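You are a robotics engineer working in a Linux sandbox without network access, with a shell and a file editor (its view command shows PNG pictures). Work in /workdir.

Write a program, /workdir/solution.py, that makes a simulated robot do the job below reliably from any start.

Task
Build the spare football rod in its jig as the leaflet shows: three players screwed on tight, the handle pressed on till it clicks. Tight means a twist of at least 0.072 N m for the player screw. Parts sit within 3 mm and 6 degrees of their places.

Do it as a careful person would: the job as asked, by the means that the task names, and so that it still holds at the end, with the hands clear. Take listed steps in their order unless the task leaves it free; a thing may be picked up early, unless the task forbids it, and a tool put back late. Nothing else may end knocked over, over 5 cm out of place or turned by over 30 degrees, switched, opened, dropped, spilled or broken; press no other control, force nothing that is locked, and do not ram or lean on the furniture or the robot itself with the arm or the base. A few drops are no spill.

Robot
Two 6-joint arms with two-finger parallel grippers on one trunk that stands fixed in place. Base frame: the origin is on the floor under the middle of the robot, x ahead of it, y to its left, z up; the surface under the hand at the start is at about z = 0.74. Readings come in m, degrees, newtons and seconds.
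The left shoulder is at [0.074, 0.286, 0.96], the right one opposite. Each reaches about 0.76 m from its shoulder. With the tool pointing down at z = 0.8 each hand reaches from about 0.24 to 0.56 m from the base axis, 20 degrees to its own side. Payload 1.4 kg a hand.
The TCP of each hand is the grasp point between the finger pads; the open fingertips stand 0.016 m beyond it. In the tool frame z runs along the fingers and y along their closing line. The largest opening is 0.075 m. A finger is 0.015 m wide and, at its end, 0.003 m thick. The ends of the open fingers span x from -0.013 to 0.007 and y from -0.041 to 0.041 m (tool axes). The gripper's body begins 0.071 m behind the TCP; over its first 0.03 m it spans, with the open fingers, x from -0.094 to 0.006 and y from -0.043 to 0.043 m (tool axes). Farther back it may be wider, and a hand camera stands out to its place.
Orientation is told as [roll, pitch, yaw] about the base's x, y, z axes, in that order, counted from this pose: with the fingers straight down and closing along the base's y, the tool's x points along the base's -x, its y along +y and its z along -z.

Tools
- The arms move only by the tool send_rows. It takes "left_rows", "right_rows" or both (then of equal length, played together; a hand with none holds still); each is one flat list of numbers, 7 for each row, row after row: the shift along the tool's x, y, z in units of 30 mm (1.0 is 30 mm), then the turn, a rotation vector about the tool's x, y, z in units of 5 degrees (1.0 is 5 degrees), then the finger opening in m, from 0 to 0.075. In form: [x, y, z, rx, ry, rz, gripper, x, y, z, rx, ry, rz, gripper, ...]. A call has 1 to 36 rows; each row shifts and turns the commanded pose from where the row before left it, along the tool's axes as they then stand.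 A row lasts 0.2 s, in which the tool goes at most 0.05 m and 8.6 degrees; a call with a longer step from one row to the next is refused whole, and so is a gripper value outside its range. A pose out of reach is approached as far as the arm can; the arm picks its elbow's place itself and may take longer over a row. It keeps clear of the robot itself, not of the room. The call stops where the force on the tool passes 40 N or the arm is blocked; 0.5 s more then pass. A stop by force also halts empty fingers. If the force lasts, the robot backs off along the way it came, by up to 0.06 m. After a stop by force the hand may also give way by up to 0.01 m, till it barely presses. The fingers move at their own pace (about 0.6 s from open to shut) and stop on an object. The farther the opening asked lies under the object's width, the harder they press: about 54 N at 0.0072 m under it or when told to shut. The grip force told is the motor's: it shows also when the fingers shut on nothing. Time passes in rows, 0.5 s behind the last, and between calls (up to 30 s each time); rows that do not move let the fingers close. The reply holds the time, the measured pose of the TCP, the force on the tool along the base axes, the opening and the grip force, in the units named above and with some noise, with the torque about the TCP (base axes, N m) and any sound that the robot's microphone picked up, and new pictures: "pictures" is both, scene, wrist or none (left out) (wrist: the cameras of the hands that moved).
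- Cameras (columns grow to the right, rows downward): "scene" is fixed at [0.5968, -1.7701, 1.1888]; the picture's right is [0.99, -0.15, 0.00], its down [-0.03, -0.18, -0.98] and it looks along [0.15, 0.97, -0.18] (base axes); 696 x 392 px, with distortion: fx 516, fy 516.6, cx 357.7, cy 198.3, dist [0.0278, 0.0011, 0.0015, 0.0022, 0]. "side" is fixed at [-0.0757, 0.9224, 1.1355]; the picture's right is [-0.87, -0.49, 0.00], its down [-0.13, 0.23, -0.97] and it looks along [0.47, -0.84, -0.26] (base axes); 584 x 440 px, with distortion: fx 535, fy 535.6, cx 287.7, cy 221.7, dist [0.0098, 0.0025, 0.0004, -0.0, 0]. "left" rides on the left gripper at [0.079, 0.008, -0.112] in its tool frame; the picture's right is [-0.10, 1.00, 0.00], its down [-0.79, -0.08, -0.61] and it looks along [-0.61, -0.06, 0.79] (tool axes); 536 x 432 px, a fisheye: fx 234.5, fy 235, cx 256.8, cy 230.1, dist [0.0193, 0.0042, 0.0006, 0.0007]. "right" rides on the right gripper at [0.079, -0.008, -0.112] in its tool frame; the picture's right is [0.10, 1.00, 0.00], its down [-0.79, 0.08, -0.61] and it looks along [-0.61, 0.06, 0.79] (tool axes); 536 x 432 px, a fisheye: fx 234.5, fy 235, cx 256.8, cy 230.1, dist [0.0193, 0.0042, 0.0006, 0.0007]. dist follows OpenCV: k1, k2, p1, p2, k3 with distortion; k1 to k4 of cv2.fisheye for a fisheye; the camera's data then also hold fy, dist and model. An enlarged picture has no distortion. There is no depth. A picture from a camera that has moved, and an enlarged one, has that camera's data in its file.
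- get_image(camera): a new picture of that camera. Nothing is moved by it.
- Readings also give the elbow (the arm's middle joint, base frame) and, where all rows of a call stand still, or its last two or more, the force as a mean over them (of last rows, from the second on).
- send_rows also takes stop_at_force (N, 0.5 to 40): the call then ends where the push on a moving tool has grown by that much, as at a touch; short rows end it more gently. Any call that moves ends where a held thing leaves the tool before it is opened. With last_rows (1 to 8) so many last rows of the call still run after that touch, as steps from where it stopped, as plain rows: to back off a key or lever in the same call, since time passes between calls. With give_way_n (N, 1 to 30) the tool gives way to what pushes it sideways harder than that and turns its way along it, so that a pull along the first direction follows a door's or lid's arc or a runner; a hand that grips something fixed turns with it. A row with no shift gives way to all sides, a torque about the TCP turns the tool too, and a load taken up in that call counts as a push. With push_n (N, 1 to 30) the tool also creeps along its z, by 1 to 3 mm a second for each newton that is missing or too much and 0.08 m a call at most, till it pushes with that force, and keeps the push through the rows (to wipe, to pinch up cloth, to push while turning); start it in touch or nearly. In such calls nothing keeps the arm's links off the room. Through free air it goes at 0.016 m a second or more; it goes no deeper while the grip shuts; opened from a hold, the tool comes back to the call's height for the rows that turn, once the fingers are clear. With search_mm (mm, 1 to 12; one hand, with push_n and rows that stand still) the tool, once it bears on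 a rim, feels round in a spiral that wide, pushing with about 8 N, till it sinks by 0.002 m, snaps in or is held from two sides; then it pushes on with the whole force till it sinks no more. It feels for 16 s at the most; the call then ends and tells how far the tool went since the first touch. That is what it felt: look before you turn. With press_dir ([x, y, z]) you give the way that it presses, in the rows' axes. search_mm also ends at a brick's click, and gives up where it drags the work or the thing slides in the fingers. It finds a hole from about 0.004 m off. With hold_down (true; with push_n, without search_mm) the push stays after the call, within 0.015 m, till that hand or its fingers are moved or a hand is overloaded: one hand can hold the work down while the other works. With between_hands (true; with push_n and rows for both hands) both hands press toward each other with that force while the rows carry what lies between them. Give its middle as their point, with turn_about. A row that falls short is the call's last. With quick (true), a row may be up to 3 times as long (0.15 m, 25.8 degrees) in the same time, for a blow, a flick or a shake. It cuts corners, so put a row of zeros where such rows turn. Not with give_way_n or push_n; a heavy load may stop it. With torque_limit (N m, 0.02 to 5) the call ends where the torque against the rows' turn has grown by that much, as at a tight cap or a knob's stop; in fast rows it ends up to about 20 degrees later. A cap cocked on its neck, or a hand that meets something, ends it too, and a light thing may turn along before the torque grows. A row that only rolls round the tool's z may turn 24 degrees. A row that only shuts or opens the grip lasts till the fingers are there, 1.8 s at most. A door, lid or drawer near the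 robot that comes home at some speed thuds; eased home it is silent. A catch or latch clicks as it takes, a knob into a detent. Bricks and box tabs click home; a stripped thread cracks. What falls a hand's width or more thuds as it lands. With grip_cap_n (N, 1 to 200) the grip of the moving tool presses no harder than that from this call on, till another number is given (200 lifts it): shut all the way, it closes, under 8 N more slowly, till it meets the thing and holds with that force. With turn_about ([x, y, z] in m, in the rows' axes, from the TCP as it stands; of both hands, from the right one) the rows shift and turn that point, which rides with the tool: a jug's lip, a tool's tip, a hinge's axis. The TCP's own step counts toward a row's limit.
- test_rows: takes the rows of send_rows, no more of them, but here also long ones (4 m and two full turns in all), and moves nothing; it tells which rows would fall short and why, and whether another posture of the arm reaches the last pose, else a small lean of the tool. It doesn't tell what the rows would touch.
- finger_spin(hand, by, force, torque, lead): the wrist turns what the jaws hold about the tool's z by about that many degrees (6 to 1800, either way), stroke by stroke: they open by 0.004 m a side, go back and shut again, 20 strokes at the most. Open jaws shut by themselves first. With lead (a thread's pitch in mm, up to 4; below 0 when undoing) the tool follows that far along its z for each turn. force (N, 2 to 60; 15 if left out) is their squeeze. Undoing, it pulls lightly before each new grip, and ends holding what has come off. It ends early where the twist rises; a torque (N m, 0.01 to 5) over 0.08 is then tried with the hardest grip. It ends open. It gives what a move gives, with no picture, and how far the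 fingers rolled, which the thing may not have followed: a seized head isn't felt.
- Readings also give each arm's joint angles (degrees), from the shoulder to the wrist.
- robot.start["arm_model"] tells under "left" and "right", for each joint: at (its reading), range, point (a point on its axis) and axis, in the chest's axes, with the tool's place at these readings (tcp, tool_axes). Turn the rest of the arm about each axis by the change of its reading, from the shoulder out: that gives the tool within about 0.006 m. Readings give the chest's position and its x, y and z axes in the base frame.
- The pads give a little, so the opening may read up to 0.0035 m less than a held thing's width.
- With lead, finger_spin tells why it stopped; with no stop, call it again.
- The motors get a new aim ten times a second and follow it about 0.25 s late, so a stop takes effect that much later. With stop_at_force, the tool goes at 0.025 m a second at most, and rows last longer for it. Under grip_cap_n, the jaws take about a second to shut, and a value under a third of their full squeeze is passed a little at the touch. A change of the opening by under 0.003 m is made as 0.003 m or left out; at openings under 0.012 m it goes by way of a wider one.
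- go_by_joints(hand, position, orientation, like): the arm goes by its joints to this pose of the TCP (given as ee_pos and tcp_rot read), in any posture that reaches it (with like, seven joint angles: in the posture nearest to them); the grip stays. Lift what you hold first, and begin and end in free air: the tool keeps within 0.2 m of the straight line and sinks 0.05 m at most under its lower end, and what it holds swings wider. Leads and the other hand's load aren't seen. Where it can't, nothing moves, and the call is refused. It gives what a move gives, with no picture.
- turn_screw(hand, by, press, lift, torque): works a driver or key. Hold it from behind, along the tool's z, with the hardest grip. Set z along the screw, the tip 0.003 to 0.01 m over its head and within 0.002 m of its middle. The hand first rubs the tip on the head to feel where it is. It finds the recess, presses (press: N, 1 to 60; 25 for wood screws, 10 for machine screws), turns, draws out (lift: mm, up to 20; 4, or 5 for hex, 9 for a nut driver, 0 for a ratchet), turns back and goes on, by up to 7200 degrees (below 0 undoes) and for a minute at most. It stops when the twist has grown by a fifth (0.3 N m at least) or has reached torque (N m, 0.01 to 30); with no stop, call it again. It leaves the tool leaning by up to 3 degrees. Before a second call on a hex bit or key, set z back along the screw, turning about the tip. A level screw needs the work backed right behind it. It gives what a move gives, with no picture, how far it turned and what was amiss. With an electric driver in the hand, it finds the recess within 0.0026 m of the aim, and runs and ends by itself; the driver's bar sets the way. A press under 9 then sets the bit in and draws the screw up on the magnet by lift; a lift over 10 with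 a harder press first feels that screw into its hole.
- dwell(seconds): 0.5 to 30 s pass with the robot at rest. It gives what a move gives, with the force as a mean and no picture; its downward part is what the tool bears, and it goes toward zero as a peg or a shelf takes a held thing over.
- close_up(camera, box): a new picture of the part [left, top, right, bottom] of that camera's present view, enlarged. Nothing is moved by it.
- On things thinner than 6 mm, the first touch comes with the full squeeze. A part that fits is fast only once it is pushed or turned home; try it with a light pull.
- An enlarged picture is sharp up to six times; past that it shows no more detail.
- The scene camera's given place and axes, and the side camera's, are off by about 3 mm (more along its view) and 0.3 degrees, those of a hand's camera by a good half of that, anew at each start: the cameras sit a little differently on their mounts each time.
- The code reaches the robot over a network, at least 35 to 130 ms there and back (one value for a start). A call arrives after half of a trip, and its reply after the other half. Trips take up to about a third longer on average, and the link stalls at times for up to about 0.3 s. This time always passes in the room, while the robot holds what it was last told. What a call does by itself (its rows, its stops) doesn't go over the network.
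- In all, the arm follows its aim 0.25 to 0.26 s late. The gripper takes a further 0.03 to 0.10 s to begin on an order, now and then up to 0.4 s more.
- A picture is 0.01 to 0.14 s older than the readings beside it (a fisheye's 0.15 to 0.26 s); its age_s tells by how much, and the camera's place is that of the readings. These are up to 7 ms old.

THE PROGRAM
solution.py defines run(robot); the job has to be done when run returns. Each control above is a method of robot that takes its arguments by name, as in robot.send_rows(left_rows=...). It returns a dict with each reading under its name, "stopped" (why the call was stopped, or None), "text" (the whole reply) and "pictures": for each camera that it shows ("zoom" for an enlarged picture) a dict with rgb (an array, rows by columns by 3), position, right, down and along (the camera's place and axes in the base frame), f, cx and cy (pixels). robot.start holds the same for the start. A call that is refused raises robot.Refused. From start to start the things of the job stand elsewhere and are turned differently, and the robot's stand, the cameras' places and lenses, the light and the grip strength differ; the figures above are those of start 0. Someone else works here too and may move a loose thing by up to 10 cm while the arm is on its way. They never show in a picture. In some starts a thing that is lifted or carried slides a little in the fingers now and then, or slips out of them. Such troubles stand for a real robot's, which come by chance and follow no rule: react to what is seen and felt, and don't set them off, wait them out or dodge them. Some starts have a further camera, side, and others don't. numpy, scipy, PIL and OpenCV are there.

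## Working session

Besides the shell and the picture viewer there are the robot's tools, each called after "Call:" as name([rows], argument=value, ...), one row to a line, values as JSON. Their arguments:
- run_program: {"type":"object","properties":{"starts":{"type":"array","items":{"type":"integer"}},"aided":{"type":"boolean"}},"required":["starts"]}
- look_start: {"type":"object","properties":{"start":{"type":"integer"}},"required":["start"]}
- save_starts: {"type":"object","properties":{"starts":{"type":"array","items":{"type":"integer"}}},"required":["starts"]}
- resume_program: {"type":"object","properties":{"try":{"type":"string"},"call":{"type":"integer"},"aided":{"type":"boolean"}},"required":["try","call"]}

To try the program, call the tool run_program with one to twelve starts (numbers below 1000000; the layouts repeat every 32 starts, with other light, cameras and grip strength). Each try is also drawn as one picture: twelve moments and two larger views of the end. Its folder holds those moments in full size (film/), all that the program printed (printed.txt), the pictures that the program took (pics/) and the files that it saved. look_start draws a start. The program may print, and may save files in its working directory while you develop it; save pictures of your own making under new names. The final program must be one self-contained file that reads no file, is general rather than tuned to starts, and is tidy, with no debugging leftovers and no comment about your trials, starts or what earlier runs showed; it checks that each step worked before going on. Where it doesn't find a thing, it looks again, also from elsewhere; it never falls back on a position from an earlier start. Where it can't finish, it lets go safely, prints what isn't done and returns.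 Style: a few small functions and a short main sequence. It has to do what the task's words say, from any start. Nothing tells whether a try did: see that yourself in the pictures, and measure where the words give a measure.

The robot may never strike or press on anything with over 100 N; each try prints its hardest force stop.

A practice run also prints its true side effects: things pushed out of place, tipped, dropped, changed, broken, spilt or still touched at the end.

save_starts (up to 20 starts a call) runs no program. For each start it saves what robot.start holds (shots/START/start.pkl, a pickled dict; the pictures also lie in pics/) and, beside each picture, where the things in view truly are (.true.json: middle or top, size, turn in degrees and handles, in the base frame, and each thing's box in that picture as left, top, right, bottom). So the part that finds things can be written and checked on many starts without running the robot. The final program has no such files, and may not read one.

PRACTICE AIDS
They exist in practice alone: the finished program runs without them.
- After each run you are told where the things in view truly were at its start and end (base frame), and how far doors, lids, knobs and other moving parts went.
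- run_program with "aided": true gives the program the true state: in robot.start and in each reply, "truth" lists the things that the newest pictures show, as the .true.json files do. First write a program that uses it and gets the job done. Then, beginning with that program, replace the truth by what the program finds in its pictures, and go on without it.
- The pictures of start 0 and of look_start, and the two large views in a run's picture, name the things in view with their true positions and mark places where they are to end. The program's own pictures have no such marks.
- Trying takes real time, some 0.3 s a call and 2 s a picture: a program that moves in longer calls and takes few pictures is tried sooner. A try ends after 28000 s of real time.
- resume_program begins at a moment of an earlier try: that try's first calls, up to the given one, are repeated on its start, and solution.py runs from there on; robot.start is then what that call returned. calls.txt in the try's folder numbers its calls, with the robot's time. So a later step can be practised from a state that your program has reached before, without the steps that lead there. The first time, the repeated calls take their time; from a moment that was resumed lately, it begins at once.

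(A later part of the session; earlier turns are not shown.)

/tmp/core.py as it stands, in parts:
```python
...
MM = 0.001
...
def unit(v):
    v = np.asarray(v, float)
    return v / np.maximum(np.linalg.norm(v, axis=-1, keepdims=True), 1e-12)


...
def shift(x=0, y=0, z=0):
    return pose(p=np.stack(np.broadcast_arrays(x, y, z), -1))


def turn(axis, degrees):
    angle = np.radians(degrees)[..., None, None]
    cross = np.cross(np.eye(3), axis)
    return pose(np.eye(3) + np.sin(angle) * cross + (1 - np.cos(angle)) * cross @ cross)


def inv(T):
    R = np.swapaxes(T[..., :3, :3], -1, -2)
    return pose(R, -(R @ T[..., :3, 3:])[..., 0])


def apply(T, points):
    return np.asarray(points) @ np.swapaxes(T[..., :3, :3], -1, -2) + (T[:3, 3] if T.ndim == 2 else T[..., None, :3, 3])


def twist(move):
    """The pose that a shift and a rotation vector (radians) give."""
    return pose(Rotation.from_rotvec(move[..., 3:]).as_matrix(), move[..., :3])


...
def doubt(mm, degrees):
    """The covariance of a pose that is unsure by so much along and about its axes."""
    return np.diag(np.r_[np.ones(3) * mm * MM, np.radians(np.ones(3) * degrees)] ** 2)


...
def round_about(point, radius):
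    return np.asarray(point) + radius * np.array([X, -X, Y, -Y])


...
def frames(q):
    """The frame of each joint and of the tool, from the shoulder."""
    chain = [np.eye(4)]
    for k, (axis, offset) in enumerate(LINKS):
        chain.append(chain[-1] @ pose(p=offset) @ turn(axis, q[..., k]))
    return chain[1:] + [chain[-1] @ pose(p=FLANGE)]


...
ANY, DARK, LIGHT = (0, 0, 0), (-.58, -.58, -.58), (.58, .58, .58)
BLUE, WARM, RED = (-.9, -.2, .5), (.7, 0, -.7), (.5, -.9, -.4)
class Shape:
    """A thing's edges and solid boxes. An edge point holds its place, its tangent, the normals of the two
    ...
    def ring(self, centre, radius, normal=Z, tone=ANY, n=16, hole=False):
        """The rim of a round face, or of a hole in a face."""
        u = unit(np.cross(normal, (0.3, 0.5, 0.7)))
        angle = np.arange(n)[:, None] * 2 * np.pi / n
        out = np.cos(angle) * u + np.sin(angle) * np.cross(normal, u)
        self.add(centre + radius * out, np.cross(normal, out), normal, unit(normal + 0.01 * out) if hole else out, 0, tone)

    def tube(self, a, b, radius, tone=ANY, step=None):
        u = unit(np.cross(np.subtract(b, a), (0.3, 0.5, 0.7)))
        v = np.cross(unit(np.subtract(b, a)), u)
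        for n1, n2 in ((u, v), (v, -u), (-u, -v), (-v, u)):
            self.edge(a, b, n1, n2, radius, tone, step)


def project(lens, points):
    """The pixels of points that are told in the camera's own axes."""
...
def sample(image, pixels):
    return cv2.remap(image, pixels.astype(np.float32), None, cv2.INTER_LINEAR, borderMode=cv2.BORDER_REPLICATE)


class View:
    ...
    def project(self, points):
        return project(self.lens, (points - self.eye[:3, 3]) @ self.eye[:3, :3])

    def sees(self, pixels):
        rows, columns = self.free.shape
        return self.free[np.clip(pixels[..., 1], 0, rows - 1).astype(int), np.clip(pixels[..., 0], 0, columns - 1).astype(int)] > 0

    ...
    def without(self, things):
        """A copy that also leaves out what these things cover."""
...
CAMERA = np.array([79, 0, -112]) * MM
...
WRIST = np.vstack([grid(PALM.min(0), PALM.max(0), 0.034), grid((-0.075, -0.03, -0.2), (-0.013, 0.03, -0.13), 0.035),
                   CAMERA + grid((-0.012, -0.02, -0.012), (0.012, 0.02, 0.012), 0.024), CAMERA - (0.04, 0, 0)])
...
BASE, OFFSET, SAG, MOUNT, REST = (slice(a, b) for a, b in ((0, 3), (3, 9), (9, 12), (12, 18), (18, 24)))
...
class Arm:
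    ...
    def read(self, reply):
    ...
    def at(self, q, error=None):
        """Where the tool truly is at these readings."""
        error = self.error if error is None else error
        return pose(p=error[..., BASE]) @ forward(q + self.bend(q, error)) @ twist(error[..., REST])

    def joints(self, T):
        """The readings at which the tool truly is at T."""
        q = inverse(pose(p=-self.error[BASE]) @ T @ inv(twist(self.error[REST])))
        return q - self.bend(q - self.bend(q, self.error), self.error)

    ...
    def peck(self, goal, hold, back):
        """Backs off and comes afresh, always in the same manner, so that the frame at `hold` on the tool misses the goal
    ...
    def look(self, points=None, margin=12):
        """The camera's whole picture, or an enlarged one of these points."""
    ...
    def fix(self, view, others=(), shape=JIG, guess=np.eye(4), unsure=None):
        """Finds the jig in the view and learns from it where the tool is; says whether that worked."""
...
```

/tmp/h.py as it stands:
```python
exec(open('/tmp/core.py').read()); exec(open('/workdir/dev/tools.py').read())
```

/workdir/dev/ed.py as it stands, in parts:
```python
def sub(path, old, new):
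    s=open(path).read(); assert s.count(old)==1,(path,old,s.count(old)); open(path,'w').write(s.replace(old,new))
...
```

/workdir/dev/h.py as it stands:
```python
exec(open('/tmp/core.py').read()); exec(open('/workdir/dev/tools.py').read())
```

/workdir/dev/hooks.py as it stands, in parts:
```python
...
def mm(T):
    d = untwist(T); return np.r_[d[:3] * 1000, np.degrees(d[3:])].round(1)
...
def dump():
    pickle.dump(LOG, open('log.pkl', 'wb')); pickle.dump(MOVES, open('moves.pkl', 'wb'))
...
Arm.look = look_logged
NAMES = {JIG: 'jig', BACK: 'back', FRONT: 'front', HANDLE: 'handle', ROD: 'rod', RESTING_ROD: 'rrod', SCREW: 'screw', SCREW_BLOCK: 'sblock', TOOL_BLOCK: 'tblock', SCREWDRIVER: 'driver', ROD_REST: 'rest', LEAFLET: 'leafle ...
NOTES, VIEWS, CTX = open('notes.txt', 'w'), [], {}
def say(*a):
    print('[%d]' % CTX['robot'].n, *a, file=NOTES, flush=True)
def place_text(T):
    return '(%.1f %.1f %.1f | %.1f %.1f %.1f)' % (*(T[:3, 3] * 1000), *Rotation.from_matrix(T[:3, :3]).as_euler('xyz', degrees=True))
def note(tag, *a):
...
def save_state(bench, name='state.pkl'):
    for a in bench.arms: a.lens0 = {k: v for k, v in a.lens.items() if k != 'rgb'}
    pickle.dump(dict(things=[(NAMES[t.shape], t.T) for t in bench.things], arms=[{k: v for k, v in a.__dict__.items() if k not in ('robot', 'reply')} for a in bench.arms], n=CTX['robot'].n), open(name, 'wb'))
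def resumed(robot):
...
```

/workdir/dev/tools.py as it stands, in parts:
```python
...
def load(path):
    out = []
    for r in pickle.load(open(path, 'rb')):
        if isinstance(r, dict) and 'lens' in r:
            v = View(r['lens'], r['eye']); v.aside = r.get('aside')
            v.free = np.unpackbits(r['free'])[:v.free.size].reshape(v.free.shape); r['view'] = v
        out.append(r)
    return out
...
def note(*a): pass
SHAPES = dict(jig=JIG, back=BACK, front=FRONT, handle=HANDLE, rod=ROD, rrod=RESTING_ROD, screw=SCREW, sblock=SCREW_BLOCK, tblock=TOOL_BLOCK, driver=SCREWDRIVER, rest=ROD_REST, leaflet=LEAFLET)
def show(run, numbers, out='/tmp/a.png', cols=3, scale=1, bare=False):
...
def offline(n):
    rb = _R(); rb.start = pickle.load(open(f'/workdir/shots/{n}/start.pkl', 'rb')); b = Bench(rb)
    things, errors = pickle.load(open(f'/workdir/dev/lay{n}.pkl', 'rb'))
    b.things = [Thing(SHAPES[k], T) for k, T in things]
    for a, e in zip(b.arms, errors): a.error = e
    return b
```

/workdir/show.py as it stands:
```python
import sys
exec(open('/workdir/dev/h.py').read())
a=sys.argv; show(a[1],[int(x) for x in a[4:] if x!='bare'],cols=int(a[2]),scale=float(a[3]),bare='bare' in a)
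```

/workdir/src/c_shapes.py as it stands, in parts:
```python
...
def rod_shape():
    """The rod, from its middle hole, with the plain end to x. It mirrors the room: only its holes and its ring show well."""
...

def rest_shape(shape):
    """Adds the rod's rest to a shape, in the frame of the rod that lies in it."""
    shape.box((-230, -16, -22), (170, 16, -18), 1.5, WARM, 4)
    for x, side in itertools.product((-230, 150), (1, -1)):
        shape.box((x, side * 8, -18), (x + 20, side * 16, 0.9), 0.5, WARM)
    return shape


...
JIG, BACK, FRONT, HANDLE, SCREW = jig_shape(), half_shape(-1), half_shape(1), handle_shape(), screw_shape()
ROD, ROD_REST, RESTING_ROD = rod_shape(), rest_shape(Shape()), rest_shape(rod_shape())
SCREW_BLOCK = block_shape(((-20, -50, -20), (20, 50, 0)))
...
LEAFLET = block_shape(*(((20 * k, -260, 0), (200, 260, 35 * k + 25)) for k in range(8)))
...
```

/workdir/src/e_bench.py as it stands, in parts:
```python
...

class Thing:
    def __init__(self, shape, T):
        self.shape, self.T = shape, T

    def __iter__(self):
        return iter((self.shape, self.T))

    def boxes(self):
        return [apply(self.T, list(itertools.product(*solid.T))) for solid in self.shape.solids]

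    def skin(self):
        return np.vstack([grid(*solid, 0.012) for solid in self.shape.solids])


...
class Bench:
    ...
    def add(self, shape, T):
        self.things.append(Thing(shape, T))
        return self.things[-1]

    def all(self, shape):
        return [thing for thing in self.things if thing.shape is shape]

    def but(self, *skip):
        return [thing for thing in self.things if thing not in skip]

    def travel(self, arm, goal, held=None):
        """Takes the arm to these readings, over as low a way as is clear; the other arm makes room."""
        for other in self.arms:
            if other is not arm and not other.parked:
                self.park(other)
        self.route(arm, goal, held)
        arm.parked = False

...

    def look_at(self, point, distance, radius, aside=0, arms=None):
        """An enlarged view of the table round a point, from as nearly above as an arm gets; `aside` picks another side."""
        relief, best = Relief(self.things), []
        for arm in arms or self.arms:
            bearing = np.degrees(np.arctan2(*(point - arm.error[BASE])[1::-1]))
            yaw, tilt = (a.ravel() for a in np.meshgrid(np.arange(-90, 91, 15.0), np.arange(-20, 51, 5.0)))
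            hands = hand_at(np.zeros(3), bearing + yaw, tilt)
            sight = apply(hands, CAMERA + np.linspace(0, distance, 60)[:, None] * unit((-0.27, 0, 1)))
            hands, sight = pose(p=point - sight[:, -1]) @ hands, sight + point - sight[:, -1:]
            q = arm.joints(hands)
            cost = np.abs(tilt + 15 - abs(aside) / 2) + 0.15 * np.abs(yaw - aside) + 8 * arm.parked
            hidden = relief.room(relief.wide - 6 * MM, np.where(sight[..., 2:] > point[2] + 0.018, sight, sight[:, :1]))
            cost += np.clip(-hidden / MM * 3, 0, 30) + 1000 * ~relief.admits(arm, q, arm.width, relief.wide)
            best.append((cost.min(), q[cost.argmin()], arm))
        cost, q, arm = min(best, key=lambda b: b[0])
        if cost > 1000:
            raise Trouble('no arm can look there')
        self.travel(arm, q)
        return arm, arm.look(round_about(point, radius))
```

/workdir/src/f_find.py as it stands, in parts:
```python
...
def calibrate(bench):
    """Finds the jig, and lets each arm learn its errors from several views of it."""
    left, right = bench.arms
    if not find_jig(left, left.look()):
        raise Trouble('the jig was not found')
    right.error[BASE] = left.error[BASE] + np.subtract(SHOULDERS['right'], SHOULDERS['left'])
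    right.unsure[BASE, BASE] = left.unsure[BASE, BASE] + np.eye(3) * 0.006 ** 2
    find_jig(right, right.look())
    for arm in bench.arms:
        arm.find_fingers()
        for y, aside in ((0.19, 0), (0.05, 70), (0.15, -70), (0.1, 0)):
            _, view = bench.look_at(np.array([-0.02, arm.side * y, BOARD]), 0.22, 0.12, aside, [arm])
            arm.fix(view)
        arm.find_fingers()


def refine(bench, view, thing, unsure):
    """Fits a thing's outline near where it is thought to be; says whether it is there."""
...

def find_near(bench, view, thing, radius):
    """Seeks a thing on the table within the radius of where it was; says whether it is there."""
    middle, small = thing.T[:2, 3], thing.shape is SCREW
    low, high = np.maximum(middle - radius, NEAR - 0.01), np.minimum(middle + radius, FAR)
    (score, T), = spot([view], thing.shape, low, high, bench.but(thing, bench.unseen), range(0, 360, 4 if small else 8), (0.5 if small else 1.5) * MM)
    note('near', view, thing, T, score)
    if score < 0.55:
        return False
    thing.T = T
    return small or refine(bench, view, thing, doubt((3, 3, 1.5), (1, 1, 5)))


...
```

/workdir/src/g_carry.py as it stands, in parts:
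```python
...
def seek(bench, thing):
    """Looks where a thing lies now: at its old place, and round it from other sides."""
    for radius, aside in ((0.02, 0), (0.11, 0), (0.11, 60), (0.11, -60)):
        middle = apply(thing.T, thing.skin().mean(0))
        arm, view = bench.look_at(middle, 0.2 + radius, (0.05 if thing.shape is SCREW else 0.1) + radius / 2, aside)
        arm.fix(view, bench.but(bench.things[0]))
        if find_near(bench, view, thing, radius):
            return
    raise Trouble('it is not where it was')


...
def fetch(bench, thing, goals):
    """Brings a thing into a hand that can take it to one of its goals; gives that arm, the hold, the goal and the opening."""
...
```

```bash
cd /workdir; cat runs/026_start10/notes.txt | cut -c1-250
```

```text
[726] v0 near handle 0.71 (56.5 -368.0 -28.5 | 0.0 0.0 88.0) moved [-5.  -1.2  0.   0.   0.   0. ]
[726] v0 refine handle 0.93 (54.4 -368.0 -27.7 | 0.3 0.7 87.0) moved [-0.1  2.1  0.8  0.3  0.7 -1. ]
[726] PLAN right handle (54.4 -368.0 -27.7 | 0.3 0.7 87.0) grip (-17.3 2.1 7.9 | 0.0 -30.0 -165.0) 0.0529 to (83.0 -350.0 -28.5 | 0.0 0.0 150.0) False
[730] v1 refine handle 0.79 (54.3 -367.8 -29.3 | 0.3 -0.0 87.3) moved [ 0.2  0.  -1.6 -0.  -0.7  0.3]
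[732] v2 refine handle 0.83 (54.4 -366.6 -29.9 | 0.2 0.1 87.2) moved [ 1.2 -0.  -0.6 -0.1  0.1 -0.1]
[735] grip off [-0.9 -0.7 -0.7 -0.2  0.4  0.1] q [  5.  67.  49.  55. -28.  83.]
[748] v3 near handle 0.88 (79.5 -358.0 -28.5 | 0.0 0.0 -16.0) moved [  -1.     8.7    0.    -0.    -0.  -166. ]
[748] v3 refine handle 0.95 (75.3 -357.3 -28.8 | 0.3 0.4 -13.9) moved [-4.3 -0.5 -0.3  0.3  0.4  2.1]
[748] PLAN right handle (75.3 -357.3 -28.8 | 0.3 0.4 -13.9) grip (-5.5 0.0 8.1 | 0.0 -20.0 0.0) 0.047 to (-117.0 -380.0 -28.5 | 0.0 0.0 -90.0) False
[752] v4 refine handle 0.91 (73.4 -357.3 -29.4 | -0.4 0.7 -13.7) moved [-1.8 -0.5 -0.6 -0.7  0.3  0.2]
[754] v5 refine handle 0.89 (73.4 -356.8 -29.7 | -0.4 0.7 -13.8) moved [-0.2  0.4 -0.3 -0.   0.  -0.1]
[761] grip off [-0.3  0.2 -1.   0.4 -0.  -0.1] q [ 4. 65. 52. 40. -5. 17.]
[774] v6 fix jig 0.85 (-5.1 -2.6 -7.1 | -0.8 1.0 0.3) moved [-5.1 -2.6 -7.1 -0.8  1.   0.3]
[774] v6 near handle 0.94 (-123.5 -380.5 -28.5 | 0.0 0.0 -88.0) moved [ 0.5 -6.5  0.   0.   0.   2. ]
[774] v6 refine handle 0.95 (-122.9 -380.1 -25.6 | 7.4 -0.4 -89.6) moved [-0.4  0.6  2.9  7.4 -0.5 -1.6]
[774] PLAN right handle (-122.9 -380.1 -25.6 | 7.4 -0.4 -89.6) grip (23.5 -0.0 8.1 | 0.0 -20.0 180.0) 0.047 to (0.0 -384.0 0.0 | 0.0 0.0 90.0) True
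[778] v7 refine handle 0.92 (-122.3 -384.9 -26.0 | 9.3 -0.7 -89.4) moved [ 4.8  0.6 -0.5  1.9 -0.3  0.3]
[780] v8 refine handle 0.90 (-121.7 -384.9 -26.6 | 9.4 -0.7 -89.4) moved [ 0.1  0.4 -0.6  0.1  0.   0. ]
[781] grip off [ 0.7 -0.2 -0.2  0.1  0.1  0.4] q [ -6.  26. 125.  18.  22. -96.]
[784] width 0.0303 (-20.0 0.0 15.8 | 180.0 19.9 0.0) 59.0
[787] v9 refine handle 0.94 (0.1 -384.4 16.6 | -0.1 -0.0 90.1) moved [-0.1  0.3 -1.2 -0.2 -0.   0.1]
[787] seen [-0.4 -0.1 16.6 -0.1 -0.   0.1] (-19.7 -0.3 17.0 | 179.8 19.9 -0.2)
[788] peck [ 1.8  0.3 -0.8  0.1 -0.3  0.2]
[789] v10 refine handle 0.95 (-0.3 -382.4 -0.8 | 0.4 -0.2 90.3) moved [-0.2 -0.1  0.   0.2  0.1  0.1]
[789] seen [ 1.6  0.3 -0.8  0.4 -0.2  0.3] (-19.8 -0.2 17.1 | 180.0 19.8 -0.2)
[791] peck [ 0.7  0.3  0.8 -0.1  0.3  0.1]
[792] v11 refine handle 0.97 (-0.2 -383.2 0.7 | 0.1 0.2 90.0) moved [ 0.1 -0.1 -0.1  0.1 -0.1 -0.1]
[792] seen [ 0.8  0.2  0.7  0.1  0.2 -0. ] (-19.7 -0.1 17.1 | -179.9 19.9 -0.2)
[794] peck [-0.7  0.1  1.   0.  -0.1 -0.3]
[795] v12 refine handle 0.95 (0.0 -384.7 1.0 | 0.0 -0.0 89.7) moved [-0.1 -0.1 -0.  -0.   0.1  0.1]
[795] seen [-0.7 -0.   1.   0.  -0.  -0.3] (-19.7 -0.0 17.2 | -179.9 19.9 -0.2)
[796] v13 refine handle 1.00 (0.0 -384.7 1.0 | 0.0 -0.0 89.7) moved [0. 0. 0. 0. 0. 0.]
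[797] v14 refine handle 1.00 (0.0 -384.7 1.0 | 0.0 -0.0 89.7) moved [0. 0. 0. 0. 0. 0.]
[797] [[0.9404846159190895, -0.004702671980298673, -0.3398037258415036, -0.01973912363756991], [-0.003907688850305271, -0.9999877932722769, 0.003023784762827289, -4.730849052076141e-05], [-0.3398137978178213, -0.0015159758205266292, -0.94049151225831
```

```bash
cd /workdir; python3 show.py 026_start10 3 0.8 0 3 7 12 13 14
```

```text
(no output)
```

View /tmp/a.png

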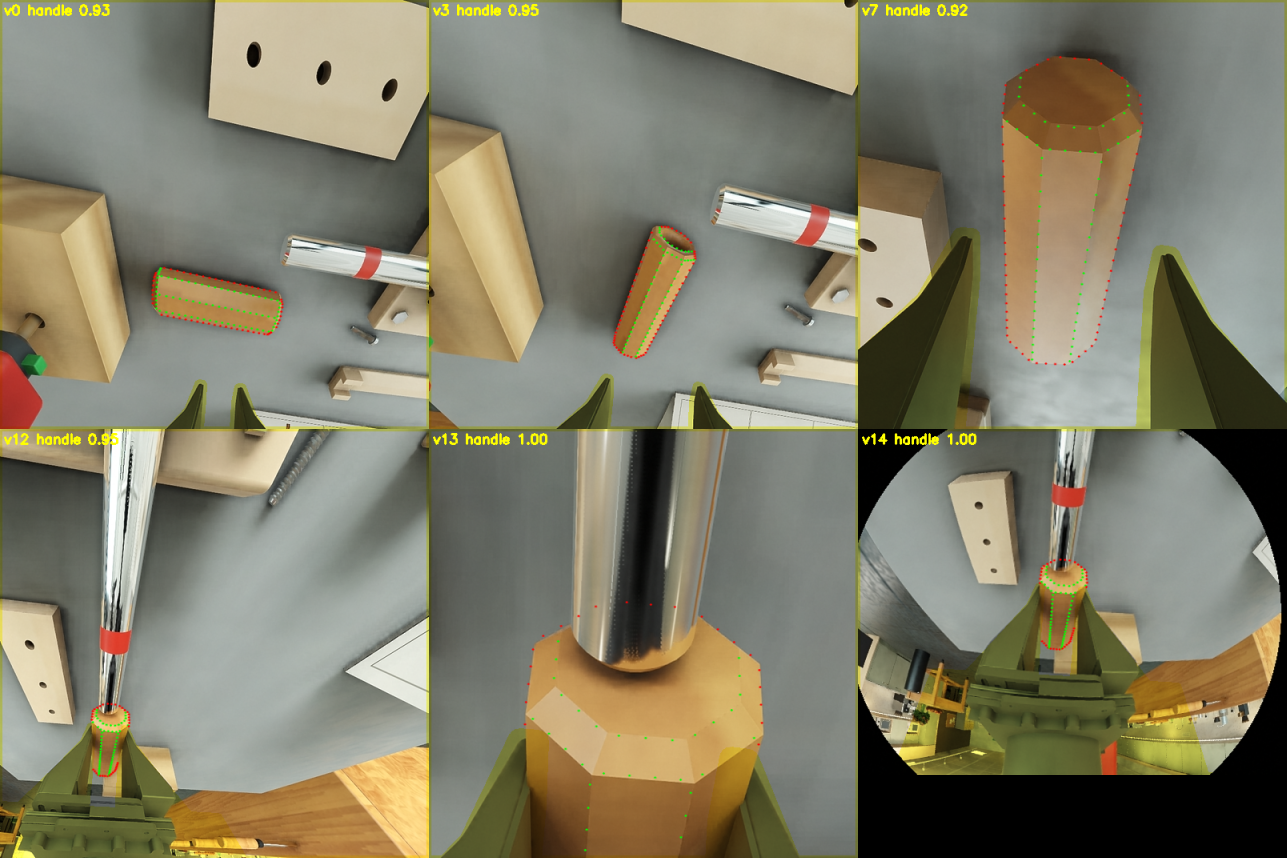

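```bash
cd /workdir
python3 - <<'EOF'
exec(open('/workdir/dev/ed.py').read())
c='/workdir/src/c_shapes.py'
sub(c,'''def rest_shape(shape):''','''def end_shape():
    """The end of the rod that stands out of the jig, in the jig's frame."""
    shape = Shape(2)
    shape.tube((0, -328.5, 0), (0, -240, 0), 8)
    shape.tube((0, -284.6, 0), (0, -274.7, 0), 8, RED, 0.7)
    shape.ring((0, -330, 0), 6.8, -Y, ANY, 48)
    out = turn(Y, np.arange(0, 360, 8.0))[:, :3, 0]
    for y, away in ((-284.6, -Y), (-274.7, Y)):
        shape.add(y * Y + 8 * out, np.cross(Y, out), out, unit(out + 0.01 * away), 0, RED)
    return shape


def rest_shape(shape):''')
sub(c,"ROD, ROD_REST, RESTING_ROD = rod_shape(), rest_shape","ROD, ROD_END, ROD_REST, RESTING_ROD = rod_shape(), end_shape(), rest_shape")
e='/workdir/src/e_bench.py'
sub(e,'''aside=0, arms=None):
        """An enlarged view of the table round a point, from as nearly above as an arm gets; `aside` picks another side."""''','''side=ABOVE, arms=None):
        """An enlarged view round a point, from as near as an arm gets to that `side`: the hand's yaw and tilt."""''')
sub(e,"np.abs(tilt + 15 - abs(aside) / 2) + 0.15 * np.abs(yaw - aside)","np.abs(tilt - side[1]) + 0.15 * np.abs(yaw - side[0])")
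sub(e,"class Thing:","ABOVE, LEFT, RIGHT, NEARSIDE = (0, -15), (-70, 20), (70, 20), (0, 25)\n\n\nclass Thing:")
f='/workdir/src/f_find.py'
sub(f,"for y, aside in ((0.19, 0), (0.05, 70), (0.15, -70), (0.1, 0)):","for y, side in ((0.19, ABOVE), (0.05, RIGHT), (0.15, LEFT), (0.1, ABOVE)):")
sub(f,"0.22, 0.12, aside, [arm])","0.22, 0.12, side, [arm])")
sub(f,'''def find_near(''','''def find_bore(bench, view, handle):
    """Tells the handle's ends apart, if one of them shows: the bore is dark. Says whether that could be done."""
    for way in (0, 180):
        T = handle.T @ turn(Z, way)
        face = apply(T, 50 * MM * X + np.array([3, 10.3])[:, None, None] * MM * turn(X, np.arange(0, 360, 30.0))[:, :3, 1])
        pixels, bare = view.project(face), view.without(bench.but(handle, bench.unseen))
        if unit(view.eye[:3, 3] - face[0, 0]) @ T[:3, 0] > 0.25 and view.sees(pixels).all() and bare.sees(pixels).mean() > 0.6:
            middle, rim = np.median(sample(view.rgb, pixels)[..., 0], axis=1)
            note('bore', way, middle, rim)
            handle.T = T if middle < 0.7 * rim else T @ turn(Z, 180)
            return True
    return False


def find_near(''')
sub(f,"    return small or refine(bench, view, thing, doubt((3, 3, 1.5), (1, 1, 5)))","""    if thing.shape is HANDLE:
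        return refine(bench, view, thing, doubt((3, 3, 1.5), (10, 1, 5))) and find_bore(bench, view, thing)
    return small or refine(bench, view, thing, doubt((3, 3, 1.5), (1, 1, 5)))""")
g='/workdir/src/g_carry.py'
sub(g,"for radius, aside in ((0.02, 0), (0.11, 0), (0.11, 60), (0.11, -60)):","for radius, side in ((0.02, ABOVE), (0.11, ABOVE), (0.11, RIGHT), (0.11, LEFT), (0.11, NEARSIDE)):")
sub(g,"+ radius / 2, aside)","+ radius / 2, side)")
sub('/workdir/dev/hooks.py',"UNSEEN: 'unseen'}","UNSEEN: 'unseen', ROD_END: 'end'}")
sub('/workdir/dev/tools.py',"leaflet=LEAFLET)","leaflet=LEAFLET, end=ROD_END)")
EOF
cat > dev/e20.py <<'EOF'

def sight(bench, arm, handle, hold):
    handle.T = arm.tool @ hold
    view = arm.look(np.vstack([round_about((0, -.275, 0), .012), apply(handle.T, round_about((.04, 0, 0), .02))]))
    refine(bench, view, handle, doubt((2, .5, 1.5), (1, 2, 1)))
    hold = inv(arm.tool) @ handle.T
    arm.fix(view, [handle], ROD_END)
    handle.T = arm.tool @ hold
    return hold

def run(robot):
    bench = resumed(robot); robot = CTX['robot']
    try:
        handle, = bench.all(HANDLE)
        home = shift(y=-.335) @ turn(Z, 90)
        goals = shift(y=-.049) @ home @ turn(X, np.array([0, 45, -45.]))
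        arm, hold, goal, opening = fetch(bench, handle, goals)
        say('width', arm.width, place_text(hold), arm.reply[arm.hand + '_grip_force'])
        bench.travel(arm, arm.joints(shift(z=.02) @ goal @ inv(hold)), handle)
        miss = np.zeros(6)
        for n in range(4):
            hold = sight(bench, arm, handle, hold)
            say('seen', mm(inv(goal) @ handle.T), place_text(hold))
            miss += 0.7 / (1 + n / 2) * (arm.peck(goal @ twist(-miss), hold, 20 * MM * Z) - miss)
            say('peck', mm(inv(goal) @ arm.tool @ hold))
        hold = sight(bench, arm, handle, hold)
        say('seen', mm(inv(goal) @ handle.T), place_text(hold))
        view = arm.look(apply(goal, [(.05, .02, 0), (.05, -.02, 0)])); note('refine', view, handle, handle.T, 1)
        save_state(bench)
    finally:
        dump()
EOF
./build.sh dev/hooks.py dev/state.py dev/e20.py
```

```text
(no output)
```

Call:
resume_program(try="024_start10", call=723, aided=true)

```text
start 10: the program ran to its end; ended at 1540 s after 73 calls; force stops 0; side effects: rod handle is still touched; picture: runs/027_start10/film.png
truly, at the start (base frame, m): drilled steel rod middle [0.674, 0.071, 0.762], turned 91.0 degrees; player back half middle [0.467, 0.413, 0.749], turned -75.0 degrees; player front half middle [0.383, -0.037, 0.747], turned -143.0 degrees; player back half middle [0.417, 0.281, 0.749], turned 17.0 degrees; player front half middle [0.405, -0.215, 0.747], turned -6.0 degrees; player back half middle [0.406, 0.089, 0.749], turned -151.0 degrees; player front half middle [0.468, -0.379, 0.747], turned 116.0 degrees; player screw middle [0.617, -0.13, 0.743], turned -178.0 degrees; player screw middle [0.488, -0.316, 0.743], turned -121.0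 degrees; player screw middle [0.35, -0.177, 0.743], turned 140.0 degrees; rod handle middle [0.601, -0.274, 0.756], turned -93.0 degrees; screw block middle [0.485, -0.24, 0.75], turned -90.0 degrees; electric cross screwdriver middle [0.6, -0.391, 0.899], turned 0.0 degrees; way bar (green end pushed in: it drives in; red: o middle [0.6, -0.396, 0.848], slid to 0.005 (shut -0.005, open 0.005); electric cross screwdriver shaft middle [0.6, -0.39, 0.795], turned to -0.0 degrees (shut 0.0, open 360.0); tool block middle [0.6, -0.39, 0.775], turned 0.0 degrees
truly, at the end (base frame, m): drilled steel rod middle [0.545, 0.06, 0.784], turned 4.0 degrees; player back half middle [0.525, 0.28, 0.779], turned -90.0 degrees; player front half middle [0.524, 0.28, 0.791], turned -90.0 degrees; player back half middle [0.525, 0.09, 0.779], turned -90.0 degrees; player front half middle [0.525, 0.091, 0.791], turned -90.0 degrees; player back half middle [0.525, -0.1, 0.779], turned -91.0 degrees; player front half middle [0.525, -0.1, 0.791], turned -90.0 degrees; player screw middle [0.617, -0.13, 0.743], turned -178.0 degrees; player screw middle [0.35, -0.177, 0.743], turned 140.0 degrees; rod handle middle [0.546, -0.297, 0.782], turned -65.0 degrees; screw block middle [0.485, -0.24, 0.75], turned -90.0 degrees; electric cross screwdriver shaft middle [0.601, -0.393, 0.795], turned to -0.0 degrees (shut 0.0, open 360.0); tool block middle [0.601, -0.393, 0.775], turned 2.0 degrees; way bar (green end pushed in: it drives in; red: o middle [0.603, -0.399, 0.848], slid to 0.005 (shut -0.005, open 0.005); electric cross screwdriver middle [0.603, -0.395, 0.899], turned 6.0 degrees; rod rest middle [0.673, 0.071, 0.751], turned -90.0 degrees
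truly, parts that move: way bar (green end pushed in: it drives in; red: o slides from -5 (shut) to 5 (open) mm: 5 at the start, 5 to 5 on the way, 5 at the end; electric cross screwdriver shaft turns from 0 (shut) to 360 (open) degrees: -0 at the start, -0 to -0 on the way, -0 at the end
```

```bash
cd /workdir; cat runs/027_start10/notes.txt | cut -c1-250
```

```text
[726] v0 near handle 0.73 (56.5 -368.0 -28.5 | 0.0 0.0 88.0) moved [-5.  -1.2  0.   0.   0.   0. ]
[726] v0 refine handle 0.91 (54.5 -367.9 -27.2 | 0.5 0.8 86.9) moved [ 0.1  2.   1.3  0.5  0.8 -1.1]
[729] v1 fix jig 0.89 (-2.8 -3.4 -4.6 | -0.6 0.4 -0.0) moved [-2.8 -3.4 -4.6 -0.6  0.4 -0. ]
[729] v1 near handle 0.75 (54.0 -365.4 -28.5 | 0.0 0.0 88.0) moved [ 2.5  0.6 -1.2 -0.5 -0.8  1.1]
[729] v1 refine handle 0.84 (53.0 -364.7 -26.3 | 0.2 -0.1 86.5) moved [ 0.7  1.1  2.2  0.2 -0.1 -1.5]
[732] v2 fix jig 0.90 (-1.9 -1.1 -1.7 | -0.1 0.4 -0.1) moved [-1.9 -1.1 -1.7 -0.1  0.4 -0.1]
[732] v2 near handle 0.60 (57.0 -363.7 -28.5 | 0.0 0.0 88.0) moved [ 1.2 -3.9 -2.2 -0.2  0.1  1.5]
[732] v2 refine handle 0.90 (52.2 -366.0 -25.0 | 0.4 -0.3 86.8) moved [-2.5  4.7  3.5  0.4 -0.3 -1.2]
[735] v3 fix jig 0.83 (3.8 -3.3 1.2 | -0.3 -0.8 0.4) moved [ 3.8 -3.3  1.2 -0.3 -0.8  0.4]
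[735] v3 near handle 0.82 (56.2 -374.0 -28.5 | 0.0 0.0 88.0) moved [-7.8 -4.5 -3.4 -0.4  0.3  1.2]
[735] v3 refine handle 0.93 (55.0 -364.0 -25.1 | 0.5 0.9 86.2) moved [10.   1.5  3.4  0.5  0.9 -1.8]
[735] bore 0 209.604 202.46191
[735] PLAN right handle (55.0 -364.0 -25.1 | -0.5 -0.9 -93.8) grip (17.3 -2.1 7.9 | 0.0 -30.0 15.0) 0.0529 to (-67.0 -470.0 -28.5 | 0.0 0.0 -120.0) False
[739] v4 refine handle 0.86 (54.7 -363.4 -29.1 | -0.6 0.4 -92.5) moved [-0.7 -0.3 -4.  -0.1  1.3  1.2]
[743] v5 refine handle 0.83 (54.7 -363.3 -29.9 | -0.3 0.1 -92.9) moved [-0.1  0.  -0.8  0.3 -0.2 -0.3]
[750] grip off [ 0.4  0.4 -0.2  0.3 -0.8 -0. ] q [  6.  69.  46.  57. -29.  84.]
[763] v6 near handle 0.93 (-81.0 -475.0 -28.5 | 0.0 0.0 -104.0) moved [11.3 -9.6  0.   0.   0.  16. ]
[763] v6 refine handle 0.99 (-81.2 -473.1 -28.9 | -0.8 -0.9 -103.8) moved [-1.8 -0.6 -0.4 -0.8 -0.9  0.1]
[766] v7 near handle 0.91 (-81.7 -473.6 -28.5 | 0.0 0.0 -104.0) moved [ 0.6 -0.4  0.4  0.8  0.9 -0.1]
[766] v7 refine handle 0.95 (-82.5 -472.8 -27.2 | -0.5 -0.4 -103.9) moved [-0.6 -1.   1.3 -0.5 -0.4  0.1]
[769] v8 near handle 0.66 (-77.0 -480.8 -28.5 | 0.0 0.0 72.0) moved [  6.4   7.3  -1.3   0.7  -0.8 175.9]
[769] v8 refine handle 0.99 (-81.2 -475.8 -26.1 | 0.6 0.4 76.3) moved [3.4 5.6 2.4 0.6 0.5 4.3]
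[769] bore 180 121.74512 124.98047
[769] PLAN right handle (-81.2 -475.8 -26.1 | 0.6 0.4 76.3) grip (23.5 -0.0 8.1 | 0.0 -20.0 180.0) 0.047 to (0.0 -384.0 0.0 | 0.0 0.0 90.0) True
[773] v9 refine handle 0.91 (-76.7 -470.3 -28.1 | 0.2 0.1 76.4) moved [ 6.4 -3.1 -1.9 -0.3 -0.3  0.2]
[775] v10 refine handle 0.87 (-76.3 -470.2 -28.7 | 0.2 0.1 76.5) moved [ 0.2 -0.3 -0.6 -0.  -0.   0.1]
[778] grip off [ 0.4 -0.2 -0.6 -0.  -0.   0. ] q [ -6.  42.  95.  41. -18.  98.]
[781] width 0.0306 (-19.6 0.0 16.3 | 180.0 20.0 0.0) 58.1
[784] v11 refine handle 0.75 (-1.3 -384.7 18.1 | 0.2 -0.4 90.0) moved [ 0.5  0.  -0.9  0.  -0.2  0.5]
[784] v11 fix end 0.87 (-0.1 -5.1 -2.9 | -0.0 -0.0 0.0) moved [-0.1 -5.1 -2.9 -0.  -0.   0. ]
[784] seen [ 3.9  1.4 19.7  0.2 -0.6 -0.1] (-18.8 -0.0 17.0 | 179.8 20.2 -0.5)
[785] peck [ 0.3  0.9 -0.7  0.3  0.5 -0. ]
[786] v12 refine handle 0.74 (-0.8 -383.7 -0.7 | 0.3 0.3 89.9) moved [ 0.  -0.   0.   0.1 -0.2 -0.1]
[786] v12 fix end 0.85 (-1.4 -0.3 -2.1 | -0.2 0.0 0.2) moved [-1.4 -0.3 -2.1 -0.2  0.   0.2]
[786] seen [ 0.5  0.8 -0.1  0.4  0.2 -0.3] (-18.8 -0.0 16.9 | 180.0 20.4 -0.5)
[788] peck [ 1.2 -0.3  0.3 -0.3 -0.1 -0.3]
[789] v13 refine handle 0.74 (0.4 -382.9 0.2 | -0.4 -0.3 89.7) moved [-0.1 -0.1 -0.1 -0.1 -0.2 -0. ]
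[789] v13 fix end 0.83 (-0.7 0.4 -0.9 | -0.1 0.1 0.1) moved [-0.7  0.4 -0.9 -0.1  0.1  0.1]
[789] seen [ 0.7 -0.4  0.3 -0.4 -0.3 -0.3] (-18.8 0.1 17.1 | 179.9 20.6 -0.5)
[791] peck [ 0.2  0.6  0.6 -0.1 -0.2  0. ]
[792] v14 refine handle 0.76 (-0.5 -383.8 0.6 | -0.1 -0.1 90.2) moved [-0.  -0.1 -0.   0.   0.1  0.2]
[792] v14 fix end 0.83 (0.6 0.4 -0.8 | -0.1 0.0 -0.1) moved [ 0.6  0.4 -0.8 -0.1  0.  -0.1]
[792] seen [-0.1  0.5  0.8 -0.1 -0.1  0.3] (-18.8 0.1 17.1 | 179.8 20.5 -0.7)
[794] peck [ 0.4  0.2 -1.   0.  -0.3  0.2]
[795] v15 refine handle 0.77 (-0.4 -383.6 -1.0 | -0.2 -0.3 90.3) moved [ 0.   0.2  0.  -0.2  0.   0.1]
[795] v15 fix end 0.82 (-1.9 1.1 1.2 | 0.2 0.1 0.2) moved [-1.9  1.1  1.2  0.2  0.1  0.2]
[795] seen [-0.4  0.1 -1.  -0.2 -0.3  0.1] (-18.8 -0.0 17.1 | 179.6 20.5 -0.8)
[796] v16 refine handle 1.00 (-0.1 -384.4 -1.0 | -0.2 -0.3 90.1) moved [0. 0. 0. 0. 0. 0.]
```

```bash
cd /workdir; cat > /tmp/t6.py <<'EOF'
exec(open('/workdir/dev/h.py').read())
L=load('/workdir/runs/%s/log.pkl'%sys.argv[1]); last={}
for k,r in enumerate(L):
    for t in (r.get('truth') or []):
        if any(w in t['name'] for w in sys.argv[2:]) and 'yaw' in t:
            v=(t['centre'],t['yaw'],t.get('tilt'))
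            if last.get(t['name'])!=v: print(k,r['n'],t['name'],v)
            last[t['name']]=v
EOF
python3 /tmp/t6.py 027_start10 'tool block' 'driver' handle; python3 show.py 027_start10 3 0.8 2 3 4 8 9 16 bare
```

```text
0 726 rod handle ([0.601, -0.274, 0.756], -93.0, 90)
0 726 electric cross screwdriver ([0.6, -0.391, 0.899], 0.0, 0)
0 726 tool block ([0.6, -0.39, 0.775], 0.0, 0)
6 763 rod handle ([0.469, -0.379, 0.756], -104.0, 90)
6 763 electric cross screwdriver ([0.603, -0.395, 0.899], 6.0, 2)
6 763 tool block ([0.601, -0.393, 0.775], 2.0, 0)
11 784 rod handle ([0.545, -0.293, 0.803], 118.0, 90)
12 786 rod handle ([0.545, -0.296, 0.783], -89.0, 89)
13 789 rod handle ([0.547, -0.296, 0.784], -37.0, 89)
14 792 rod handle ([0.546, -0.297, 0.784], -66.0, 89)
15 795 rod handle ([0.546, -0.297, 0.782], -64.0, 90)
16 796 rod handle ([0.546, -0.297, 0.782], -65.0, 90)
```

View /tmp/a.png

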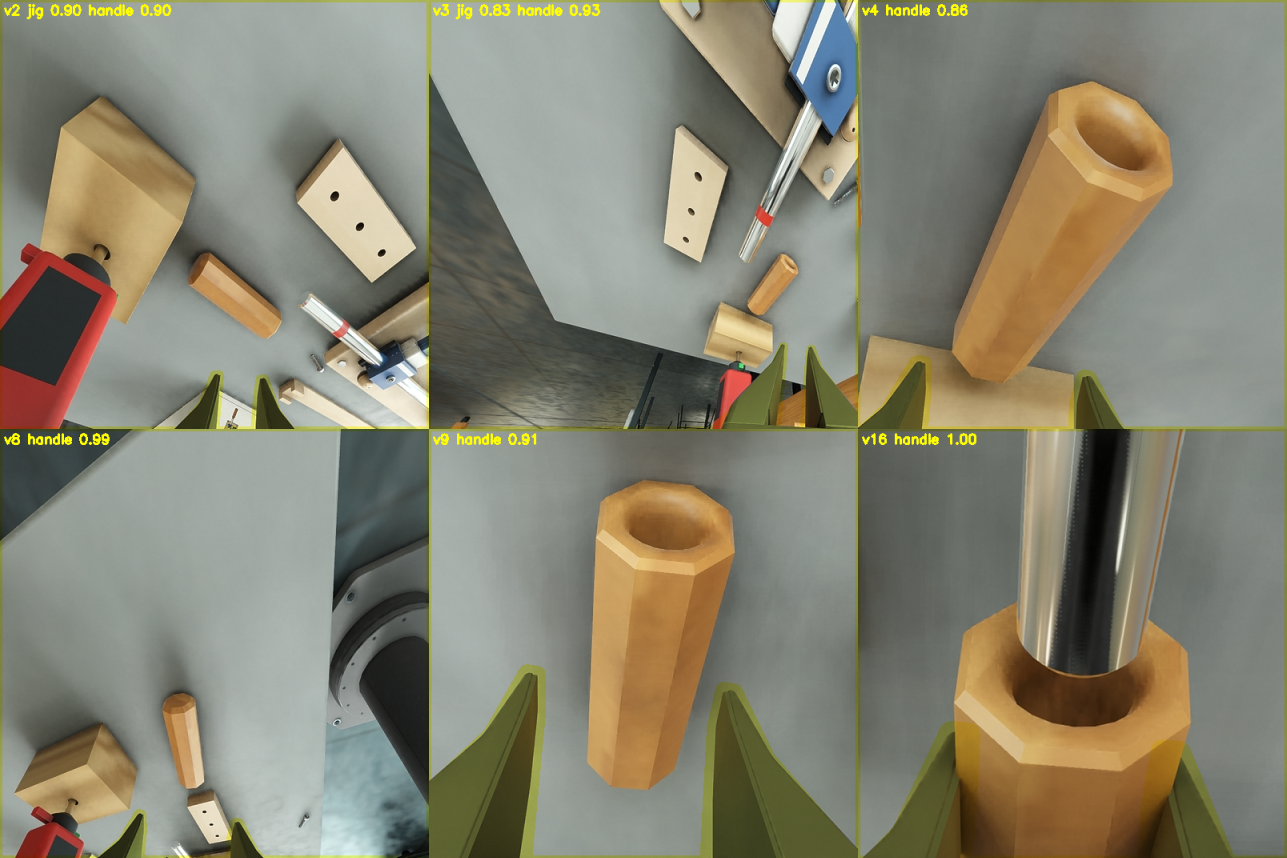

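```bash
cd /workdir; cat > /tmp/t7.py <<'EOF'
exec(open('/workdir/dev/h.py').read())
run=sys.argv[1]
M=pickle.load(open(f'/workdir/runs/{run}/moves.pkl','rb'))
s=pickle.load(open(f'/workdir/runs/{run}/state.pkl','rb'))
b=offline(10)
for a,d in zip(b.arms,s['arms']): a.error=d['error']
arm=b.arms[1]
axis=np.array([(.055,-.481,z) for z in np.arange(.03,.2,.005)])
for k,m in enumerate(M):
    if m['hand']!='right': continue
    q=np.vstack([m['q0'],m['aims'],m['q']])
    ch=frames(q+arm.error[OFFSET]); P=[c[:,:3,3]+arm.error[BASE] for c in ch]
    T=arm.at(q)
    segs={'fore':np.linspace(P[2],P[3],12,axis=1),'link':np.linspace(P[3],P[4],6,axis=1),'motor':apply(T,[(-.044,0,z) for z in np.linspace(-.166,-.1,5)]),'palm':apply(T,WRIST[:-13]),'cam':apply(T,[CAMERA])}
    d={n:round(1000*np.linalg.norm(p[:,:,None]-axis,axis=-1).min()) for n,p in segs.items()}
    print(k,m['clock'],d,(T[-1,:3,3]*1000).round(),(m['aim']-m['q']).round(1),m['force'])
    if k>26: break
EOF
python3 /tmp/t7.py 027_start10; python3 - <<'EOF'
import json,glob
for f in glob.glob('/workdir/shots/10/**/*scene*.true.json',recursive=True):
    for t in json.load(open(f)):
        if 'driver' in t['name'] or 'tool' in t['name'] or 'handle' in t['name']: print(t)
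EOF
```

```text
0 1453.6 {'fore': 179, 'link': 132, 'motor': 116, 'palm': 53, 'cam': 147} [  53. -363.   81.] [-0.4 -0.3 -0.2  0.3 -0.2  0.4] [3.1, 0.2, 0.8]
1 1456.1 {'fore': 179, 'link': 134, 'motor': 115, 'palm': 52, 'cam': 158} [   0. -369.  153.] [-0.4 -0.6 -0.3  0.5  0.3 -0.4] [5.4, 1.1, 1.0]
2 1458.5 {'fore': 231, 'link': 163, 'motor': 118, 'palm': 49, 'cam': 160} [  -7. -402.  149.] [-0.3 -1.1  0.6 -0.9  0.3 -0.5] [5.4, 0.6, 1.5]
3 1463.1 {'fore': 229, 'link': 162, 'motor': 118, 'palm': 49, 'cam': 160} [  47. -300.  159.] [ 0.3  0.2  1.3  7.2 -0.4  0.4] [-8.9, -2.5, -3.7]
4 1465.8 {'fore': 154, 'link': 144, 'motor': 111, 'palm': 54, 'cam': 221} [  56. -380.   18.] [-0.4  0.9  0.6 -0.1 -0.5  0.5] [5.9, 1.4, 0.0]
5 1467.2 {'fore': 154, 'link': 144, 'motor': 111, 'palm': 54, 'cam': 221} [  53. -380.   13.] [-0.4  0.7 -0.1  0.1 -0.5  0.4] [1.8, 0.9, 1.2]
6 1469.7 {'fore': 146, 'link': 140, 'motor': 110, 'palm': 52, 'cam': 222} [  52. -379.   -7.] [-0.2  0.2  0.6 -0.3 -0.6 -0.2] [4.3, 1.5, -0.7]
7 1472.0 {'fore': 146, 'link': 140, 'motor': 110, 'palm': 52, 'cam': 222} [  51. -380.   -4.] [-0.2  0.2  0.6 -0.6 -0.5 -0.3] [1.6, 0.4, 0.7]
8 1474.5 {'fore': 142, 'link': 140, 'motor': 110, 'palm': 53, 'cam': 222} [  51. -379.  -21.] [-0.2  0.9 -0.2  0.  -0.5 -0.4] [0.8, -0.6, 0.2]
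9 1476.7 {'fore': 142, 'link': 140, 'motor': 110, 'palm': 53, 'cam': 222} [  52. -379.  -18.] [-0.2  1.2 -0.4  0.1 -0.5 -0.4] [1.2, 0.8, 0.8]
10 1479.0 {'fore': 145, 'link': 142, 'motor': 112, 'palm': 54, 'cam': 224} [  54. -375.  -18.] [ 0.2  1.4 -0.4  0.4 -0.6 -0. ] [2.4, 0.4, 1.0]
11 1481.2 {'fore': 152, 'link': 149, 'motor': 118, 'palm': 59, 'cam': 229} [  52. -376.  -20.] [ 0.1  0.6  0.9 -0.8 -0.5 -0.5] [0.0, 0.3, 1.7]
12 1482.5 {'fore': 152, 'link': 150, 'motor': 118, 'palm': 60, 'cam': 229} [  52. -376.  -21.] [ 0.1  0.7  0.4 -0.2 -0.5 -0.1] [1.5, 0.2, 2.8]
13 1484.0 {'fore': 152, 'link': 149, 'motor': 117, 'palm': 58, 'cam': 228} [  50. -376.    4.] [-0.1 -1.3 -0.5  0.2 -0.4 -0.1] [-6.5, -1.3, -1.8]
14 1489.9 {'fore': 131, 'link': 124, 'motor': 118, 'palm': 53, 'cam': 154} [ -77. -482.   11.] [-0.3  0.8  0.2 -0.2 -0.5  0.6] [-1.1, 0.6, 1.6]
15 1492.1 {'fore': 122, 'link': 122, 'motor': 127, 'palm': 65, 'cam': 155} [ -78. -482.  -20.] [-0.1  0.9  0.1 -0.4 -0.5  0.3] [-1.4, 0.6, 2.3]
16 1493.5 {'fore': 122, 'link': 122, 'motor': 128, 'palm': 66, 'cam': 155} [ -78. -481.  -20.] [-0.2  0.8  0.2 -0.5 -0.4  0.1] [-1.2, -0.3, 0.5]
17 1495.3 {'fore': 124, 'link': 123, 'motor': 126, 'palm': 63, 'cam': 153} [ -80. -481.    7.] [-0.1 -1.  -0.7  0.6 -0.4  0. ] [1.0, 0.2, -2.2]
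18 1498.4 {'fore': 128, 'link': 110, 'motor': 110, 'palm': 47, 'cam': 120} [ -63. -518.   66.] [-0.3  0.8 -0.4  0.   0.5 -0.3] [-1.4, 0.7, -0.6]
19 1500.5 {'fore': 190, 'link': 168, 'motor': 155, 'palm': 72, 'cam': 122} [ -78. -519.  152.] [-0.4 -1.  -0.9  0.9  0.4 -0.2] [0.1, 1.8, -1.7]
20 1506.0 {'fore': 253, 'link': 209, 'motor': 170, 'palm': 89, 'cam': 160} [-114. -531.  149.] [ 0.3 -0.9  0.4 -0.5  0.5 -0.3] [1.6, -1.0, -0.5]
21 1512.8 {'fore': 141, 'link': 129, 'motor': 130, 'palm': 54, 'cam': 173} [ -75. -450.   13.] [ 0.4  0.7  0.3 -0.2 -0.5  0.5] [0.4, -0.8, 0.9]
22 1514.0 {'fore': 141, 'link': 131, 'motor': 132, 'palm': 71, 'cam': 173} [ -76. -450.   12.] [ 0.4  0.7 -0.1  0.2 -0.4  0.6] [-1.4, 0.2, 0.6]
23 1516.5 {'fore': 135, 'link': 129, 'motor': 128, 'palm': 66, 'cam': 174} [ -70. -443.   -1.] [ 0.2  0.6  0.6 -0.5 -0.4 -0.3] [-3.0, -0.5, 1.2]
24 1519.1 {'fore': 131, 'link': 128, 'motor': 128, 'palm': 66, 'cam': 176} [ -70. -442.  -18.] [ 0.2  0.7  0.4 -0.5 -0.5 -0.4] [0.6, -0.6, 1.4]
25 1521.3 {'fore': 131, 'link': 128, 'motor': 128, 'palm': 65, 'cam': 175} [ -70. -443.  -18.] [ 0.1  0.8  0.3 -0.4 -0.6 -0.4] [0.1, -0.3, 0.9]
26 1522.7 {'fore': 131, 'link': 129, 'motor': 130, 'palm': 68, 'cam': 176} [ -70. -443.  -18.] [ 0.1  0.8  0.3 -0.4 -0.5 -0.4] [-2.5, -0.2, 2.9]
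27 1523.9 {'fore': 132, 'link': 129, 'motor': 128, 'palm': 66, 'cam': 175} [ -71. -443.   10.] [-0.  -1.2 -0.2 -0.1 -0.4 -0.4] [-3.8, -0.2, -1.6]Traceback (most recent call last):
  File "<stdin>", line 4, in <module>
TypeError: string indices must be integers, not 'str'
```

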